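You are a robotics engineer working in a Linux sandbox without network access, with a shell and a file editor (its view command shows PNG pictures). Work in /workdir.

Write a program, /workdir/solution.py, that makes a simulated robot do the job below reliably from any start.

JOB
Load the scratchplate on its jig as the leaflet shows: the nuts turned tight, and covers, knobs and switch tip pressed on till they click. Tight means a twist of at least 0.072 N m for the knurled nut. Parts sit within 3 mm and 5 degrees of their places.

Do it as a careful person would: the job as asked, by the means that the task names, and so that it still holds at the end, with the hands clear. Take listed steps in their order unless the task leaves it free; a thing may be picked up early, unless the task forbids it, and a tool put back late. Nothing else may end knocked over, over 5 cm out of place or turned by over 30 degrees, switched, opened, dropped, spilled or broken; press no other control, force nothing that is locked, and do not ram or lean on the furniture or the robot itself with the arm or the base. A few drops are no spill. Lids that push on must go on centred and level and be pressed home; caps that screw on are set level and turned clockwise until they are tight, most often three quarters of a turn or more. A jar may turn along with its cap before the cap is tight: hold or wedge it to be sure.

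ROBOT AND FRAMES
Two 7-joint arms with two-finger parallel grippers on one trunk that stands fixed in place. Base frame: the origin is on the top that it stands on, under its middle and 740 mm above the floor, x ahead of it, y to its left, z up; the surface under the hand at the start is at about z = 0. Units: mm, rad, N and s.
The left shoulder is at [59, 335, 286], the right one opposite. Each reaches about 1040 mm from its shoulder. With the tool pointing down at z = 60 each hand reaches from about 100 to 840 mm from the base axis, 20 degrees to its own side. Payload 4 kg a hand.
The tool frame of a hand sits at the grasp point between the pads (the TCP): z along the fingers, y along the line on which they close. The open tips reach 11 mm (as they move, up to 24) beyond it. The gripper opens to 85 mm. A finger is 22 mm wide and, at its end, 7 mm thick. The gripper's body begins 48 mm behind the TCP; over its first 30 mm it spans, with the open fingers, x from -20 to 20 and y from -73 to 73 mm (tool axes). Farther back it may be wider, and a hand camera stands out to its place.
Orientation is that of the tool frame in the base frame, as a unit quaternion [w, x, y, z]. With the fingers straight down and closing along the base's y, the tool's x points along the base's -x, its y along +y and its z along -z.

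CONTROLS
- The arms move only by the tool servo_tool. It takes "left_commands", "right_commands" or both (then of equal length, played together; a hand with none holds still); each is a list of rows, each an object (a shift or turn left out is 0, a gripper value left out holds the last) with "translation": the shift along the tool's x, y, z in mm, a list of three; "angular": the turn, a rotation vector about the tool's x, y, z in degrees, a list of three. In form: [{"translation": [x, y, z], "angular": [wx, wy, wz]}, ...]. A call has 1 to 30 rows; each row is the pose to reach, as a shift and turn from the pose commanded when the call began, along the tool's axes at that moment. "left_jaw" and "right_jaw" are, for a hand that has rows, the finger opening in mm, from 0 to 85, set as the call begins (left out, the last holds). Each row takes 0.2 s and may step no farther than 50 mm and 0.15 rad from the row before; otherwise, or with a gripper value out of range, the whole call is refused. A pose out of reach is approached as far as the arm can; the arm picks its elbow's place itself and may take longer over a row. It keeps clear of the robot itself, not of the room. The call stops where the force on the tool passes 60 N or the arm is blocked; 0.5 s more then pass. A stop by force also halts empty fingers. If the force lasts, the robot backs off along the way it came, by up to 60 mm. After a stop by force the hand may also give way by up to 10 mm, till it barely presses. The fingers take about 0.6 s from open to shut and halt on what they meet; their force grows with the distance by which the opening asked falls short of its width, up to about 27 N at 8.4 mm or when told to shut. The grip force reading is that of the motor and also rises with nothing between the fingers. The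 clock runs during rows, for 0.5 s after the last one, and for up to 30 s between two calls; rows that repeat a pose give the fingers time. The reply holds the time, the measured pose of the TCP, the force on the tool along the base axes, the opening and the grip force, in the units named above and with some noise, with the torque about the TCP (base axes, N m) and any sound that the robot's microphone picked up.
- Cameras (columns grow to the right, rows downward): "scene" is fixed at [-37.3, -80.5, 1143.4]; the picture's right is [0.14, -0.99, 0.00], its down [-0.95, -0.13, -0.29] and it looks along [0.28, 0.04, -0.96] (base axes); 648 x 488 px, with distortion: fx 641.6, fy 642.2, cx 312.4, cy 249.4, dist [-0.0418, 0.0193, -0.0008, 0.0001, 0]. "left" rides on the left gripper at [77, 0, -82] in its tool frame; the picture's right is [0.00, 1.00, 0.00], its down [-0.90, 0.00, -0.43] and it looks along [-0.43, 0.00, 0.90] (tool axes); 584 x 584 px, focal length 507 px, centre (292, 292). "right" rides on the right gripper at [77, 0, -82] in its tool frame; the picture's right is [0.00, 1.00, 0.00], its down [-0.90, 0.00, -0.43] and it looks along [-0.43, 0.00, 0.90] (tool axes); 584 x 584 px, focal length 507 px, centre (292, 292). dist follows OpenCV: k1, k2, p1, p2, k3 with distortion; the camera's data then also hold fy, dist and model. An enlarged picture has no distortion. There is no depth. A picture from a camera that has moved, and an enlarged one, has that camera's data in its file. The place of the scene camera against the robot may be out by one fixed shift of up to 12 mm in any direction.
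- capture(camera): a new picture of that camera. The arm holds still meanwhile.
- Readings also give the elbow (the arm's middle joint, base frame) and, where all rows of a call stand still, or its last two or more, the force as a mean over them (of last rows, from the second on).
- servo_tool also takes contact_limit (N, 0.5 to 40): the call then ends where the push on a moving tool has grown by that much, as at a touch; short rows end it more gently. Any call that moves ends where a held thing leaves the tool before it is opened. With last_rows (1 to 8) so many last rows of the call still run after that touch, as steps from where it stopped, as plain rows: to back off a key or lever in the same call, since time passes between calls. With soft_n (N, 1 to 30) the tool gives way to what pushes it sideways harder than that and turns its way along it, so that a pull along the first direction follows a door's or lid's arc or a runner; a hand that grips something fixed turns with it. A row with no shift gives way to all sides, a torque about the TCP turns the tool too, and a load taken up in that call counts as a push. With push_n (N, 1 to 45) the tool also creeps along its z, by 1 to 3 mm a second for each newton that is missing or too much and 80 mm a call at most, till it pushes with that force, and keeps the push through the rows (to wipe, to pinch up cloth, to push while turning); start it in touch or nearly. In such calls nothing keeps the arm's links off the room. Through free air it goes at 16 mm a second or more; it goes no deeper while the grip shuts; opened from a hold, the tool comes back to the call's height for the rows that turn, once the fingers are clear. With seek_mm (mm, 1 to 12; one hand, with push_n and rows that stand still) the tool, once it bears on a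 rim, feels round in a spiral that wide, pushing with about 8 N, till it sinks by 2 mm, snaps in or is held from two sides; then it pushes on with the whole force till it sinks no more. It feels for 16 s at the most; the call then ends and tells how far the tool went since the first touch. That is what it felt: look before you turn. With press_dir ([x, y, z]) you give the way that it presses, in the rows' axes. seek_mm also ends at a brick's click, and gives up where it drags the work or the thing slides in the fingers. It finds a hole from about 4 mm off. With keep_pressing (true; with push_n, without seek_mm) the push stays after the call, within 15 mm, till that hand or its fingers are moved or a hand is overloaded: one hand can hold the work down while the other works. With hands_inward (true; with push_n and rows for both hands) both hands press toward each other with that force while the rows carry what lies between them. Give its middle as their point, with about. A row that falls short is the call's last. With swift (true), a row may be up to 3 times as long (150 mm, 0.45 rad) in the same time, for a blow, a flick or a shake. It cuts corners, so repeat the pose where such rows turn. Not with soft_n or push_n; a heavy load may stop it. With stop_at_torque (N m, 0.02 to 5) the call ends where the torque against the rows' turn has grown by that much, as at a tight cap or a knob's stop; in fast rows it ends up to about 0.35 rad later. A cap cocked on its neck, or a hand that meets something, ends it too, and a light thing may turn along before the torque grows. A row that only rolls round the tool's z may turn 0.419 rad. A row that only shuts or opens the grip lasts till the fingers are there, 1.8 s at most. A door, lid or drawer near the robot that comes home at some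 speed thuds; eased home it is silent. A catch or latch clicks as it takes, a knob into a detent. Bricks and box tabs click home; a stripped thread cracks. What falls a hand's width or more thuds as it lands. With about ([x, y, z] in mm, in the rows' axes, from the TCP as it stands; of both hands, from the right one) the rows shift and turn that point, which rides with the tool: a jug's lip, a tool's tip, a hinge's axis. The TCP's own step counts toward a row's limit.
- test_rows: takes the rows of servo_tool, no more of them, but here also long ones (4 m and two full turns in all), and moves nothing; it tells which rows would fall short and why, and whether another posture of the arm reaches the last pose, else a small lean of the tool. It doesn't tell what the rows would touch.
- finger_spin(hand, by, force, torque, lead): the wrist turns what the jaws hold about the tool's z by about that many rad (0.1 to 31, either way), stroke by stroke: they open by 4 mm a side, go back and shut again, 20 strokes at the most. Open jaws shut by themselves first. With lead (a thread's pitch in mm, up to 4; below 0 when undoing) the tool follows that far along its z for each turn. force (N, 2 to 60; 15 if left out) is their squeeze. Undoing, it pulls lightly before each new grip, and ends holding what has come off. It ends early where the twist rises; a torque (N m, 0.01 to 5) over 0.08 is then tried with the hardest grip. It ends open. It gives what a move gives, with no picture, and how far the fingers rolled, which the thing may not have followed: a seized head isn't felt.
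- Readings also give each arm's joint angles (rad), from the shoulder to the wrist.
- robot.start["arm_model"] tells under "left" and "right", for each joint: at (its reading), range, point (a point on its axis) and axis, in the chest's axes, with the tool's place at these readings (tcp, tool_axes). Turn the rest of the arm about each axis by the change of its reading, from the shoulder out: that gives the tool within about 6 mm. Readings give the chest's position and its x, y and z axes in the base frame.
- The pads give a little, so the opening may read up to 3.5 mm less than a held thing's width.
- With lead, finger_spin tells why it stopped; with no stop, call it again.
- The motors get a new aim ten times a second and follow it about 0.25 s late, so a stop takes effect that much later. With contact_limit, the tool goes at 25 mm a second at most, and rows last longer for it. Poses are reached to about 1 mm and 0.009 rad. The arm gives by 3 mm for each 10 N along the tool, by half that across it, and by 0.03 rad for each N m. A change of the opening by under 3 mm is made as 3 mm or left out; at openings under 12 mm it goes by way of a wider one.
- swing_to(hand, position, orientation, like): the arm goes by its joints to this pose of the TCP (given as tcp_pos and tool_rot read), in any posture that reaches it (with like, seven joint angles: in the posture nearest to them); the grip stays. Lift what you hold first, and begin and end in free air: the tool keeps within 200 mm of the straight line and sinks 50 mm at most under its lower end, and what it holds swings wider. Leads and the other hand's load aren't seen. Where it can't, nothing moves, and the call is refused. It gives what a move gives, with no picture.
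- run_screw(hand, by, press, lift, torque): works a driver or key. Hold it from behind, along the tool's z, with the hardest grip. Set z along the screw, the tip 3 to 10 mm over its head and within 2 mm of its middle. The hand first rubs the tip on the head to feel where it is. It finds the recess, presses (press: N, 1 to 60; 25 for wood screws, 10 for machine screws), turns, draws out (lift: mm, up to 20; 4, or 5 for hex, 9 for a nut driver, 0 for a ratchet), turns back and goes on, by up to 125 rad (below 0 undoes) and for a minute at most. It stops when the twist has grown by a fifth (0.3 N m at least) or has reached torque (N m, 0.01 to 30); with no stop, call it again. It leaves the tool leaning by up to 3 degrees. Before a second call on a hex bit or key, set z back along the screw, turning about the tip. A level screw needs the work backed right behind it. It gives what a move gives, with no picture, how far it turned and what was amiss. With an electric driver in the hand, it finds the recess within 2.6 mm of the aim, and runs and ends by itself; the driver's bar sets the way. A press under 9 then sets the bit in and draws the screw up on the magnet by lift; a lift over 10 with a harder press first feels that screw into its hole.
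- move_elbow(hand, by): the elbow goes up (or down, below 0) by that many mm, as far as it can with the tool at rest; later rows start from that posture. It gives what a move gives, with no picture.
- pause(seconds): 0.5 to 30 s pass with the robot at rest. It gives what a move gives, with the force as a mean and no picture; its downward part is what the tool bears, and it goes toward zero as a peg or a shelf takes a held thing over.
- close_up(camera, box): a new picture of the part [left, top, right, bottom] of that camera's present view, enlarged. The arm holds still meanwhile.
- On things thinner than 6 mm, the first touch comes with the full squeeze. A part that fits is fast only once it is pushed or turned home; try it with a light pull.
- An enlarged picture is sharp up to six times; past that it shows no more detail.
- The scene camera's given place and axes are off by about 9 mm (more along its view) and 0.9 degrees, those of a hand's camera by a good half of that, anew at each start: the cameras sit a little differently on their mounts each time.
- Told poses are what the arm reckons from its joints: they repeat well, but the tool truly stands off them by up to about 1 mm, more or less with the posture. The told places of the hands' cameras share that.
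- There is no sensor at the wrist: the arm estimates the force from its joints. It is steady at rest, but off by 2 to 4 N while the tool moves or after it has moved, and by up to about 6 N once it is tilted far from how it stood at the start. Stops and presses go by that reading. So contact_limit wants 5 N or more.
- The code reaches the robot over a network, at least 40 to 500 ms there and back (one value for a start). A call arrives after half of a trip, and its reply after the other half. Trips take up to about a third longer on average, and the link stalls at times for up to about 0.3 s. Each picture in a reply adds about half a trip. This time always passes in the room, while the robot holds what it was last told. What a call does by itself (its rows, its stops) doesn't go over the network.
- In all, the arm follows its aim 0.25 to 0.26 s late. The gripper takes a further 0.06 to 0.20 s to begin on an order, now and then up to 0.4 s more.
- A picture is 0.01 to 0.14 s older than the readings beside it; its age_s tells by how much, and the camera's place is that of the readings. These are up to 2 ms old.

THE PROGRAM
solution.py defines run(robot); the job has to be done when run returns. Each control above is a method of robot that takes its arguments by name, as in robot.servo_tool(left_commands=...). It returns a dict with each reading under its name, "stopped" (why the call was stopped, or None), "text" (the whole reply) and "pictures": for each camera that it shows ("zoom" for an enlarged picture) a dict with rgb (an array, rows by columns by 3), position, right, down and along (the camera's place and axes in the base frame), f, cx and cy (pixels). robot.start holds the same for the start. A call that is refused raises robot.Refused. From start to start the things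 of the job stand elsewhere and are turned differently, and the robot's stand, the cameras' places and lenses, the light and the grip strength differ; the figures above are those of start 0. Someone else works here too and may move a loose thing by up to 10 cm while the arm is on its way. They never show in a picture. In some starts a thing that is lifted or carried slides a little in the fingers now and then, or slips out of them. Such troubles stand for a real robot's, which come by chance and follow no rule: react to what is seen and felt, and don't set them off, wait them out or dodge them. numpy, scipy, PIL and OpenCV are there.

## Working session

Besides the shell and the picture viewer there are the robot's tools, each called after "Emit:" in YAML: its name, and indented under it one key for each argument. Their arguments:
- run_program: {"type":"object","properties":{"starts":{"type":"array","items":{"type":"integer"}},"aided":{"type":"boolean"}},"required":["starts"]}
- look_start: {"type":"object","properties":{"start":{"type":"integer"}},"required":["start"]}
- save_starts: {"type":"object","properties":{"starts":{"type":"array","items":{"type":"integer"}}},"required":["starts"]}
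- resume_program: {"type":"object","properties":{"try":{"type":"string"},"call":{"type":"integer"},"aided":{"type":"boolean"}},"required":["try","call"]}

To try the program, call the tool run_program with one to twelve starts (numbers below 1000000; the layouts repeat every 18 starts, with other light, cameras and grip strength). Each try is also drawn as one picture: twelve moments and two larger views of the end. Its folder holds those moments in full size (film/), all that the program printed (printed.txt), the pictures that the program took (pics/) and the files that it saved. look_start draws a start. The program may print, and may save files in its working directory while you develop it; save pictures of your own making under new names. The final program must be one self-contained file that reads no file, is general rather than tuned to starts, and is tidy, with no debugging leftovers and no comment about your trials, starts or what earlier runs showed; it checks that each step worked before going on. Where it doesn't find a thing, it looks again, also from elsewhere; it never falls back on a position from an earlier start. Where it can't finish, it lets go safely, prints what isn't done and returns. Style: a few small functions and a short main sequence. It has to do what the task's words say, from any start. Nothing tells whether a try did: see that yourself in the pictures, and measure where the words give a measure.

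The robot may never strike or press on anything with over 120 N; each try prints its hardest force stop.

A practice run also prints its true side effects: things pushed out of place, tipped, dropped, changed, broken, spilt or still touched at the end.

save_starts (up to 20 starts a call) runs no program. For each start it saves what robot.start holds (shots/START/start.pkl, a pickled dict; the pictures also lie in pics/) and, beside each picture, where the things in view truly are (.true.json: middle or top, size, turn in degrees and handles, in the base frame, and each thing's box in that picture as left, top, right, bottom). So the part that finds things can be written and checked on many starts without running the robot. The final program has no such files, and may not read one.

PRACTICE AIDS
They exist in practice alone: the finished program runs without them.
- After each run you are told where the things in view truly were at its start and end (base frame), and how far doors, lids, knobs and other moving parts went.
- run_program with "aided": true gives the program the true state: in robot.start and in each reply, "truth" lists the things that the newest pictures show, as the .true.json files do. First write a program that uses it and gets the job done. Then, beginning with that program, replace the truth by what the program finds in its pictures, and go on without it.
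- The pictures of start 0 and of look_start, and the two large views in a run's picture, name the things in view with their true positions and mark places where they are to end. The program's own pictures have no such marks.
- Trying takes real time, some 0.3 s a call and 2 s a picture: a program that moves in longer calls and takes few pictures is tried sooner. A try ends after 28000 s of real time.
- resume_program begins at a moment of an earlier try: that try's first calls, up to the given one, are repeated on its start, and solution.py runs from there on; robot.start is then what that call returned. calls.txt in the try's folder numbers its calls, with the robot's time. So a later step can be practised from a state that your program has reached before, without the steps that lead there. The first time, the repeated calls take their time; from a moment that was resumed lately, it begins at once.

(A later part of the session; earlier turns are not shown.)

```bash
cd /workdir && ls && ls src && wc -l src/* && cat src/a_geom.py
```

```text
base0.py
cal0.py
cal_all.pkl
cal_s0.pkl
chk.py
chk2.py
dv.py
e1.py
e10.py
e11.py
e12.py
e13.py
e2.py
e3.py
e4.py
e5.py
e6.py
e7.py
e8.py
e9.py
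jigfit.pkl
k0.py
lib.py
m_fing.py
m_jig.py
m_parts.py
m_plate.py
m_plate2.py
mdl.py
mont.py
pics
platefit.pkl
platefit2.pkl
quiet.py
runs
scan_1.pkl
scan_12.pkl
shots
solution.py
src
start0
sv.py
t_jig.py
t_scan.py
t_stat.py
tr.py
v
a_geom.py
b_parts.py
c_vision.py
d_arm.py
x_dev0.py
x_dev1.py
x_fake.py
  179 src/a_geom.py
   98 src/b_parts.py
  178 src/c_vision.py
  254 src/d_arm.py
   34 src/x_dev0.py
   64 src/x_dev1.py
   25 src/x_fake.py
  832 total
import itertools
from collections import namedtuple

import cv2
import numpy as np
from scipy.optimize import least_squares
from scipy.spatial import cKDTree
from scipy.spatial.transform import Rotation

X, Y, Z = np.eye(3)


# ---------------------------------------------------------------- poses (4 x 4, mm and degrees)

def shift(x=0.0, y=0.0, z=0.0):
    pose = np.eye(4)
    pose[:3, 3] = x, y, z
    return pose


def turn(axis, degrees):
    pose = np.eye(4)
    pose[:3, :3] = cv2.Rodrigues(np.radians(degrees) * np.asarray(axis, float))[0]
    return pose


def nudge(step):
    """The pose made of a shift (mm) and a rotation vector (degrees)."""
    return shift(*step[:3]) @ turn(step[3:], 1.0)


def step_of(pose):
    return np.r_[pose[:3, 3], Rotation.from_matrix(pose[:3, :3]).as_rotvec(degrees=True)]


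def flat(x, y, z, yaw):
    return shift(x, y, z) @ turn(Z, yaw)


def raised(pose, height):
    return shift(0, 0, height) @ pose


def close(a, b, millimetres, degrees):
    gap = step_of(inv(a) @ b)
    return length(gap[:3]) < millimetres and length(gap[3:]) < degrees


def inv(pose):
    return np.linalg.inv(pose)


def carry(pose, points):
    return np.asarray(points, float) @ pose[:3, :3].T + pose[:3, 3]


def yaw_of(pose):
    return np.degrees(np.arctan2(pose[1, 0], pose[0, 0]))


def wrap(degrees):
    return (degrees + 180.0) % 360.0 - 180.0


def unit(v):
    return v / np.maximum(np.linalg.norm(v, axis=-1, keepdims=True), 1e-9)


def length(v):
    return np.linalg.norm(v, axis=-1)


def angle(a, b):
    return np.degrees(np.arccos(np.clip(unit(a) @ unit(b), -1, 1)))


# ---------------------------------------------------------------- shapes

def oval(width, depth, radius, at=(0.0, 0.0)):
    """Counter-clockwise outline of a rectangle with rounded corners."""
    corners = np.array([[1, 1], [-1, 1], [-1, -1], [1, -1]]) * [width / 2 - radius, depth / 2 - radius]
    arc = np.linspace(0, np.pi / 2, 7 if radius else 1)
    ring = np.concatenate([c + radius * np.c_[np.cos(arc + k * np.pi / 2), np.sin(arc + k * np.pi / 2)]
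                           for k, c in enumerate(corners)])
    return ring[length(ring - np.roll(ring, 1, 0)) > 1e-6] + at


def disc(diameter, at=(0.0, 0.0)):
    return oval(diameter, diameter, diameter / 2, at)


class Solid:
    """A body lofted through (outline, z) rings. tone: +1 if brighter than what lies round it, -1 if darker."""

    def __init__(self, rings, tone=0, hides=True):
        self.tone, self.hides = tone, hides
        self.rings = v = np.array([np.c_[outline, np.full(len(outline), z)] for outline, z in rings])
        ahead = np.roll(v, -1, 1)
        sides = unit(np.cross(ahead[:-1] - v[:-1], v[1:] - v[:-1]))
        lid = np.broadcast_to(Z * np.sign(rings[-1][1] - rings[0][1]), sides[:1].shape)
        faces = np.concatenate([-lid, sides, lid])
        self.corners = v.reshape(-1, 3)
        self.normals = np.r_[sides.reshape(-1, 3), [-Z, Z]]
        self.offsets = np.r_[(sides * v[:-1]).sum(2).ravel(), -rings[0][1], rings[-1][1]]
        rims = np.stack([v, ahead, faces[1:], faces[:-1]], 2)
        ribs = np.stack([v[:-1], v[1:], np.roll(sides, 1, 1), sides], 2)
        self.edges = np.r_[rims.reshape(-1, 4, 3), ribs.reshape(-1, 4, 3)]  # start, end, left face, right face

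    def blocks(self, points, eye):
        """Which points this (convex) body hides from the eye."""
        depth = points @ self.normals.T - self.offsets + 0.02
        slope = (eye - points) @ self.normals.T
        hit = -depth / np.where(abs(slope) < 1e-9, 1e-9, slope)
        enter = np.where(slope < 0, hit, 0).max(1)
        leave = np.where(slope >= 0, hit, 1).min(1)
        return leave > enter


def prism(outline, z0, z1, tone=0):
    return Solid([(outline, z0), (outline, z1)], tone)


def lathe(*profile):
    return Solid([(disc(diameter), z) for diameter, z in profile])


def mark(outline, z, tone=0, facing=1):
    """A spot, hole or outline on a face that looks up (facing 1) or down (-1)."""
    return Solid([(outline[::facing], z), (outline[::facing], z + 0.01 * facing)], tone, hides=False)


def cloud_of(solids, spacing=4.0):
    """Points spread over the sides and tops of solids."""
    points = []
    for solid in solids:
        rings = np.r_[solid.rings, np.broadcast_to(solid.rings[-1].mean(0), solid.rings[:1].shape)]
        for low, high in zip(rings, rings[1:]):
            for t in np.linspace(0, 1, int(length(high - low).max() / spacing) + 2):
                ring = low + t * (high - low)
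                points += [np.linspace(a, b, int(length(b - a) / spacing) + 1, endpoint=False)
                           for a, b in zip(ring, np.roll(ring, 1, 0))]
    points = np.concatenate(points)
    return points[np.unique((points * 1.3 / spacing).round(), axis=0, return_index=True)[1]]


def hidden(points, eye, bodies):
    """Which points (base frame) are hidden from the eye by any of the (solids, pose) bodies."""
    result = np.zeros(len(points), bool)
    for solids, pose in bodies:
        local, local_eye = carry(inv(pose), points), carry(inv(pose), eye)
        for solid in solids:
            if solid.hides:
                result |= solid.blocks(local, local_eye)
    return result


def outline_of(solids, eye, spacing):
    """Points on the edges that show from the eye: place, direction (body on its left) and tone."""
    found = []
    for solid in solids:
        start, end, left, right = solid.edges.transpose(1, 0, 2)
        sight = unit(eye - (start + end) / 2)
        left_on, right_on = (left * sight).sum(1) > 0, (right * sight).sum(1) > 0
        crease = left_on & right_on & ((left * right).sum(1) < 0.6)
        shown = (left_on != right_on) | crease
        if not solid.hides:
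            shown &= (abs(left[:, 2]) > 0.99) & left_on
        flip = (right_on & ~left_on)[:, None]
        start, end = np.where(flip, end, start)[shown], np.where(flip, start, end)[shown]
        tone = np.where(crease & solid.hides, 0, solid.tone)[shown]
        seen = length(np.cross(end - start, sight[shown]))
        if seen.sum() > spacing / 2:
            marks = np.linspace(0, seen.sum(), 2 * max(6, int(seen.sum() / spacing)) + 1)[1::2]
            k = np.searchsorted(np.cumsum(seen), marks)
            back = (np.cumsum(seen)[k] - marks) / seen[k]
            found.append(np.c_[end[k] - (end - start)[k] * back[:, None], unit(end - start)[k], tone[k]])
    found = np.concatenate(found)
    found = found[~hidden(found[:, :3], eye, [(solids, np.eye(4))])]
    return found[:, :3], found[:, 3:6], found[:, 6]
```

```bash
cd /workdir && cat src/b_parts.py && cat src/c_vision.py
```

```text
# ---------------------------------------------------------------- the things of the job

Pinch = namedtuple("Pinch", "centre axis width floor cost")  # floor: own height that the pads must stay above
Seat = namedtuple("Seat", "z rim entered")  # own height when home; how far above that it meets the rim, and is in


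class Kind:
    """A sort of thing. period: its symmetry in degrees (0 if round); least: the share of its edges that must show."""

    def __init__(self, name, solids, count=1, period=360, least=0.7, rests=(), pinches=(), seat=None, body=None):
        self.name, self.solids, self.count, self.period, self.least = name, solids, count, period, least
        self.rests, self.pinches, self.seat = list(rests) or [np.eye(4)], pinches, seat
        self.body = body or [solid for solid in solids if solid.hides]
        self.corners, self.cloud = np.concatenate([solid.corners for solid in solids]), cloud_of(self.body)
        self.middle = (self.corners.min(0) + self.corners.max(0)) / 2
        self.size = length(np.ptp(self.corners, axis=0))

    def turns(self, pose):
        """The pose turned about the vertical in every way that looks different, in steps fit for a search."""
        span, middle = self.period if abs(pose[2, 2]) > 0.99 else 360, shift(*carry(pose, self.middle))
        count = int(span / np.clip(650 / self.size, 5, 20)) + 1
        return [middle @ turn(Z, span * k / count) @ inv(middle) @ pose for k in range(count)]


def rounded(corners, cut):
    corners = np.array(corners, float)
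    before = corners + unit(np.roll(corners, 1, 0) - corners) * cut
    after = corners + unit(np.roll(corners, -1, 0) - corners) * cut
    return np.stack([(1 - t) ** 2 * before + 2 * t * (1 - t) * corners + t * t * after
                     for t in np.linspace(0, 1, 4)], 1).reshape(-1, 2)


def all_round(z, width, floor):
    return [Pinch(z * Z, turn(Z, yaw)[:3, 0], width, floor, 0) for yaw in range(0, 180, 15)]


# Places are in the jig's frame, which the scratchplate shares.
JIG_TOP, PLATE_TOP = 36.5, 48.1
PICKUP_PLACES = [(-98, 37), (-46, 37), (8, 37)]
POT_PLACES = [(18, -33), (62, -47), (107, -39)]
SWITCH_PLACE = (-36, -45)
POLES = [(0, 10.4 * (k - 2.5)) for k in range(6)]
JIG_OUTLINE = np.array([(-117.9, 86), (-117.9, -13), (-65.9, -60.9), (39.8, -72.9), (125.8, -66.9), (125.8, -19.1),
                        (43.9, 2.9), (40, 85.9)])
POT_POCKET = np.array([(12.3, -5.1), (12.3, 5.1), (5.1, 12.3), (-5.1, 12.3), (-12.3, 5.1), (-12.3, -5.1),
                       (-8.3, -9.1), (-8.3, -17.8), (8.3, -17.8), (8.3, -9.1)])
POSTS = [prism(disc(7.2, at), JIG_TOP, JIG_TOP + 8.7, -1) for at in [(-72, 71), (32, 71), (-72, -13), (-10, -19), (38, -63)]]
PLATE_CORNERS = np.array([(-118.3, 93.3), (-142.3, 75.1), (-142.1, 4.6), (-126.4, -17), (-150.1, -51.1), (-128, -65.4),
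                          (-86, -47.4), (-48.2, -71.3), (42, -79.3), (114.3, -73.2), (136.3, -49.1), (128.3, -14.7),
                          (86.3, -2.6), (52.3, 15.3), (48.3, 77.1), (26.2, 95.3)])
PLATE_SCREWS = [(-133.1, 69), (-72, 87), (36, 77), (-133.1, 11), (-136.1, -51.1), (0, -67), (90, -13), (116, -63)]

JIG = Kind("jig",
           [mark(JIG_OUTLINE, JIG_TOP, 1), mark(oval(38.6, 14.7, 0, SWITCH_PLACE), JIG_TOP, -1), *POSTS,
            *[mark(oval(22.6, 84.6, 7.3, at), JIG_TOP, -1) for at in PICKUP_PLACES],
            *[mark(POT_POCKET + at, JIG_TOP, -1) for at in POT_PLACES]],
           body=[prism(JIG_OUTLINE[[0, 1, 2, 3, 6, 7]], 0, JIG_TOP), prism(JIG_OUTLINE[3:7], 0, JIG_TOP), *POSTS,
                 prism(oval(190, 110, 0, (-5, 6.5)), 0, 8)])
BOARD = Kind("nut board", [prism(oval(164, 44, 0, (22, 0)), 0, 8), prism(disc(3.5, (81, 0)), 8, 18)]
             + [prism(disc(12, (x, 0)), 8, 15.3) for x in (-40, 0, 40)])
PLATE = Kind("scratchplate",
             [mark(rounded(PLATE_CORNERS, 7.7), 2.3, 1), mark(oval(25.2, 4.4, 0, SWITCH_PLACE), 2.3, -1),
              *[mark(oval(19.55, 71.5, 9.77, at), 2.3, -1) for at in PICKUP_PLACES],
              *[mark(disc(9.6, at), 2.3, -1) for at in POT_PLACES], *[mark(disc(2.5, at), 2.3, -1) for at in PLATE_SCREWS]],
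             body=[prism(PLATE_CORNERS[piece], 0, 2.3) for piece in ([0, 1, 2, 3, 6, 7, 8, 13, 14, 15], [3, 4, 5, 6],
                                                                     [8, 9, 10, 11, 12], [8, 12, 13])],
             rests=[shift(0, 0, 36)], seat=Seat(45.8, 20, 11),
             pinches=[Pinch(np.array([-19, y, 2.0]), X, 33.6, -3, abs(y - 28) / 20) for y in (18, 28, 42, 56)])
PICKUP = Kind("pickup",
              [prism(oval(22, 84, 7), 0, 2, -1), prism(oval(12.2, 65, 6.1), 2, 16.3), prism(oval(13.2, 65.5, 6.6), 16.3, 18),
               *[mark(disc(5, at), 18.25, 1) for at in POLES], *[mark(disc(3.8, (0, y)), 2, 1) for y in (-38.4, 38.4)]],
              3, 180, 0.7, seat=Seat(32, 4.5, 1.5), pinches=[Pinch(14 * Z, X, 14.4, 7, 0), Pinch(14 * Z, Y, 66, 7, 1.5)])
COVER = Kind("cover",
             [Solid([(oval(18, 70, 9), 0), (oval(18, 70, 9), 17.1), (oval(16.8, 68.8, 8.4), 17.7)]),
              *[mark(disc(4.8, at), 17.7, -1) for at in POLES]],
             3, 180, 0.76, seat=Seat(34, 16.5, 4), pinches=[Pinch(13 * Z, X, 18.3, 6, 0), Pinch(13 * Z, Y, 70, 6, 1.5)])
POT = Kind("potentiometer",
           [prism(disc(24), 0, 11.6), prism(oval(16, 9.5, 0, (0, -12.75)), 0, 9),
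            lathe((9.4, 12), (9.4, 21), (7, 22.5)), lathe((6.1, 22.5), (6.1, 32), (4.5, 33))],
           3, 360, 0.57, seat=Seat(32, 4.5, 1.5), pinches=all_round(19.5, 9.3, 15.3))
SWITCH = Kind("switch", [prism(oval(38, 14, 0), 0, 13.5), lathe((3.25, 13.5), (3.25, 29.2), (2, 30))],
              1, 180, 0.68, seat=Seat(32, 4.5, 1.5), pinches=[Pinch(11 * Z, Y, 14, 7, 0), Pinch(11 * Z, X, 38, 7, 0.5)])
NUT = Kind("nut", [lathe((15.2, 0), (15.2, 5.1), (14.2, 5.6)), mark(disc(9.8), 5.6, -1)],
           3, 0, 0.7, [shift(0, 0, 15.3)], all_round(3, 14.8, -1), Seat(PLATE_TOP, 17, 5.8))
KNOB = Kind("knob", [lathe((26, 0), (26, 1.4), (21.2, 6.4)), lathe((21.2, 6.4), (20.1, 18.1), (18.2, 19.5)),
                     mark(disc(10.7), 19.6, -1)],
            3, 0, 0.68, seat=Seat(50, 15, 3.5), pinches=all_round(14, 19.6, 8))
TIP = Kind("switch tip", [lathe((8.8, 0), (10.5, 3), (10.9, 12), (8.9, 15.1), (0.1, 16.1))],
           1, 0, 0.78, [shift(0, 0, 5.2) @ turn(Y, 86) @ shift(0, 0, -8)], all_round(9.5, 10.4, -6), Seat(52, 10, 7.5))
KINDS = [PLATE, PICKUP, COVER, KNOB, POT, SWITCH, NUT, TIP]

# The workplace about the jig: two leaflets on their stands, the walls, and the strip where this job's parts lie.
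LEAFLETS = [Solid([(oval(430, 205, 0, (x, y + 100)), 0), (oval(430, 10, 0, (x, y + 152)), 270)])
            for x, y in [(0, 200), (760, 186)]]
WALLS = [prism(oval(10, 900, 0, (-690, 0)), 0, 950), prism(oval(1700, 10, 0, (160, 432)), 0, 950)]
WORK_AREA = np.array([(-640, -380), (520, 410)])


# ---------------------------------------------------------------- fitting shapes to pictures

class View:
    """A picture with its camera's pose. blockers: (solids, pose) pairs that may hide things in it."""

    def __init__(self, picture, mount, blockers=()):
        self.told = shift(*picture["position"])
        axes = np.c_[picture["right"], picture["down"], picture["along"]]
        self.told[:3, :3] = Rotation.from_matrix(axes).as_matrix()
        self.pose = self.told @ mount
        self.focal, self.centre = picture["f"], np.array([picture["cx"], picture["cy"]]) - 0.5
        self.image = cv2.GaussianBlur(np.asarray(picture["rgb"], np.float32), (0, 0), 0.8)
        self.blockers = list(blockers)

    @property
    def eye(self):
        return self.pose[:3, 3]

    def project(self, points):
        local = carry(inv(self.pose), points)
        return local[..., :2] / np.maximum(local[..., 2:], 1.0) * self.focal + self.centre

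    def rays(self, pixels):
        plane = (np.asarray(pixels) - self.centre) / self.focal
        return np.concatenate([plane, np.ones_like(plane[..., :1])], -1) @ self.pose[:3, :3].T

    def ground(self, pixels, z):
        rays = self.rays(pixels)
        return self.eye + rays * (z - self.eye[2]) / rays[..., 2:]

    def grain(self, point):
        """Millimetres per pixel at a point."""
        return length(point - self.eye) / self.focal

    def shows(self, points, margin=4):
        pixels = self.project(points)
        inside = ((pixels > margin) & (pixels < np.array(self.image.shape[1::-1]) - 1 - margin)).all(1)
        return inside & ~hidden(points, self.eye, self.blockers)

    def sample(self, pixels):
        pixels = pixels.astype(np.float32)
        return cv2.remap(self.image, pixels[..., 0], pixels[..., 1], cv2.INTER_LINEAR, borderMode=cv2.BORDER_REPLICATE)

    def edges(self, solids, pose, spacing):
        """The shape's edges as they should show: own points, pixels, outward normals and tones."""
        own, ways, tones = outline_of(solids, carry(inv(pose), self.eye), spacing)
        seen = self.shows(carry(pose, own))
        own, ways, tones = own[seen], ways[seen], tones[seen]
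        pixels = self.project(carry(pose, own))
        along = unit(self.project(carry(pose, own + 0.1 * ways)) - pixels)
        return own, pixels, along[:, ::-1] * [-1, 1], tones


def nearest_edges(view, pixels, normals, tones, reach):
    """How far along each normal (pixels) the likeliest edge lies, and how clear it is (0 to 1)."""
    steps = np.arange(-np.ceil(reach) - 2, np.ceil(reach) + 2.1, 0.5)
    line = pixels[:, None] + steps[:, None] * normals[:, None]
    profile = sum(view.sample(line + k * (normals[:, ::-1] * [1, -1])[:, None]) for k in (-1.5, 0, 1.5)) / 3
    change = profile[:, 2:] - profile[:, :-2]
    strength = np.where(change.sum(2) * tones[:, None] > 0, 0, length(change))
    low, mid, high, steps = strength[:, :-2], strength[:, 1:-1], strength[:, 2:], steps[2:-2]
    merit = ((mid >= high) & (mid > low) & (mid > 2.5)) * np.sqrt(mid) * np.exp(-(steps / reach) ** 2)
    k = merit.argmax(1)
    low, mid, high = (a[np.arange(len(k)), k] for a in (low, mid, high))
    offset = steps[k] + 0.25 * (low - high) / np.minimum(low - 2 * mid + high, -1e-6)
    return offset.clip(-99, 99), np.where(merit.max(1) > 0, mid / (mid + 8), 0)


def edge_planes(view, solids, pose, reach):
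    """Own edge points, the normals of the planes through the eye on which they were seen, and their weights."""
    size = np.ptp(np.concatenate([s.corners for s in solids]), axis=0).max()
    own, pixels, normals, tones = view.edges(solids, pose, np.clip(size / 50, 0.6, 2.5))
    if len(own) < 8:
        return np.zeros((0, 3)), np.zeros((0, 3)), np.zeros(0)
    offset, weight = nearest_edges(view, pixels, normals, tones,
                                   max(1.3, reach / view.grain(carry(pose, own.mean(0)))))
    found = pixels + offset[:, None] * normals
    return own, unit(np.cross(view.rays(found), view.rays(found + normals[:, ::-1] * [1, -1]))), weight


def refine(views, solids, pose, slack, reaches=(2.0, 1.2, 0.7, 0.4, 0.3), frame=None):
    """Fit a shape's pose to its edges. slack: how far it may be off along and about the frame's axes.

    Returns the pose and the share of the edges that were found where they should be.
    """
    frame = shift(*pose[:3, 3]) if frame is None else frame
    slack, first, step, share = np.array(slack, float), pose, np.zeros(6), 0.0
    for reach in reaches:
        seen = [edge_planes(view, solids, pose, reach) for view in views]
        own, planes, weight = (np.concatenate(part) for part in zip(*seen))
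        if len(own) < 8:
            return pose, 0.0
        eyes = np.concatenate([np.tile(view.eye, (len(s[0]), 1)) for view, s in zip(views, seen)])
        spread = max(reach / 3, 0.4 * views[-1].grain(pose[:3, 3]))
        for _ in range(4):
            miss = ((carry(pose, own) - eyes) * planes).sum(1)
            local = planes @ frame[:3, :3]
            lever = np.radians(np.cross(carry(inv(frame) @ pose, own), local))
            slope = np.c_[local, lever] * slack
            trust = weight / (1 + (miss / spread) ** 2) / (4 * spread) ** 2
            step -= np.linalg.solve(slope.T @ (slope * trust[:, None]) + np.eye(6), slope.T @ (miss * trust) + step)
            pose = frame @ nudge(step * slack) @ inv(frame) @ first
        share = float(np.mean((abs(miss) < max(0.3, 2.5 * spread)) & (weight > 0.25)))
    return pose, share


def edge_field(view, centre, count, grain):
    """The level plane through a point as seen from above: edge direction (doubled angle) and slope of brightness."""
    fine = int(np.ceil(grain / view.grain(centre)))
    ticks = (np.arange(fine * (2 * count + 1)) - fine * (count + 0.5) + 0.5) * grain / fine
    plane = centre + np.stack([*np.meshgrid(ticks, ticks), np.zeros((len(ticks),) * 2)], -1)
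    image = cv2.resize(view.sample(view.project(plane)), (2 * count + 1,) * 2, interpolation=cv2.INTER_AREA)
    gx, gy = (cv2.Sobel(image, cv2.CV_32F, *order) / 8 for order in ((1, 0), (0, 1)))
    xx, yy, xy = (gx * gx).sum(2), (gy * gy).sum(2), (gx * gy).sum(2)
    level = xx + yy + 9.0 ** 2
    field = [(xx - yy) / level, 2 * xy / level, gx.sum(2) / np.sqrt(3 * level), gy.sum(2) / np.sqrt(3 * level)]
    return cv2.GaussianBlur(np.dstack(field).astype(np.float32), (0, 0), 0.7)


def search(view, solids, guesses, radius, least):
    """Slide poses guessed about one spot level over a square; return (score, pose) of the peaks, best first."""
    corners = np.concatenate([s.corners for s in solids])
    centre, size = carry(guesses[0], corners).mean(0), length(np.ptp(corners, axis=0))
    grain = max(size / 55, 0.8)
    reach, half = int(radius / grain), int(0.65 * size / grain) + 1
    field, scores = edge_field(view, centre, reach + half, grain), []
    for pose in guesses:
        own, ways, tones = outline_of(solids, carry(inv(pose), view.eye), 1.5 * grain)
        start, end = (view.ground(view.project(carry(pose, p)), centre[2])[:, :2] for p in (own, own + 0.1 * ways))
        ny, nx = (unit(end - start) * [-1, 1]).T
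        weights = np.c_[nx * nx - ny * ny, 2 * nx * ny, -tones * nx, -tones * ny] / (1 + abs(tones))[:, None]
        u, v = np.rint((start - centre[:2]) / grain).clip(-half, half).astype(int).T + half
        template = np.zeros((2 * half + 1, 2 * half + 1, 4), np.float32)
        np.add.at(template, (v, u), weights / len(own))
        scores.append(cv2.matchTemplate(field, template, cv2.TM_CCORR))
    best, which = np.max(scores, 0), np.argmax(scores, 0)
    peaks = np.argwhere((best >= cv2.dilate(best, np.ones((9, 9)))) & (best > least))
    found = [(float(best[v, u]), shift((u - reach) * grain, (v - reach) * grain) @ guesses[which[v, u]])
             for v, u in peaks]
    return sorted(found, key=lambda peak: -peak[0])


def busy_spots(view, z):
    """Places at a height where edges of several directions meet, as they do on any small part; clearest first."""
    zoom = view.grain(view.ground(view.centre, z))
    image = cv2.resize(view.image, None, fx=zoom, fy=zoom, interpolation=cv2.INTER_AREA)
    gx, gy = (cv2.Sobel(image, cv2.CV_32F, *order) / 8 for order in ((1, 0), (0, 1)))
    xx, yy, xy = (cv2.GaussianBlur(product.sum(2), (0, 0), 5) for product in (gx * gx, gy * gy, gx * gy))
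    weaker = np.sqrt(((xx + yy) / 2 - np.hypot((xx - yy) / 2, xy)).clip(0))
    v, u = np.nonzero((weaker >= cv2.dilate(weaker, np.ones((15, 15)))) & (weaker > 1.6 + 1.5 * np.median(weaker)))
    return view.ground((np.c_[u, v][np.argsort(-weaker[v, u])] + 0.5) / zoom - 0.5, z)


def fit_roughly(view, solids, pose):
    """Fit a large thing in a view whose camera may stand off its told place."""
    return refine([view], solids, pose, [6, 6, 8, 1.5, 1.5, 3], (8, 5, 3, 2, 1.2, 0.7, 0.5))


def calibrate(views, solids, pose, slack):
    """The camera's offset on its mount and the true pose of a level thing, from several views of that thing."""
    seen = []
    for view in views:
        guess = search(view, solids, [pose @ turn(Z, a) for a in (-2, 0, 2)], 25, -1)[0][1]
        guess, share = fit_roughly(view, solids, guess)
        if share > 0.6:
            own, planes, weight = edge_planes(view, solids, guess, 0.5)
            weight = weight / (1 + (((carry(guess, own) - view.eye) * planes).sum(1) / 0.3) ** 2)
            seen.append((view.told, own, planes @ view.pose[:3, :3], weight * 8 / np.sqrt(len(own))))

    def misses(p):
        thing = pose @ flat(p[6], p[7], 0, p[8])
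        return np.concatenate([p / [4, 4, 5, 0.5, 0.5, 0.5, slack, slack, slack / 4]] + [
            weight * (carry(inv(told @ nudge(p[:6])) @ thing, own) * planes).sum(1) for told, own, planes, weight in seen])

    p = least_squares(misses, np.zeros(9)).x
    return nudge(p[:6]), pose @ flat(p[6], p[7], 0, p[8]), len(seen)
```

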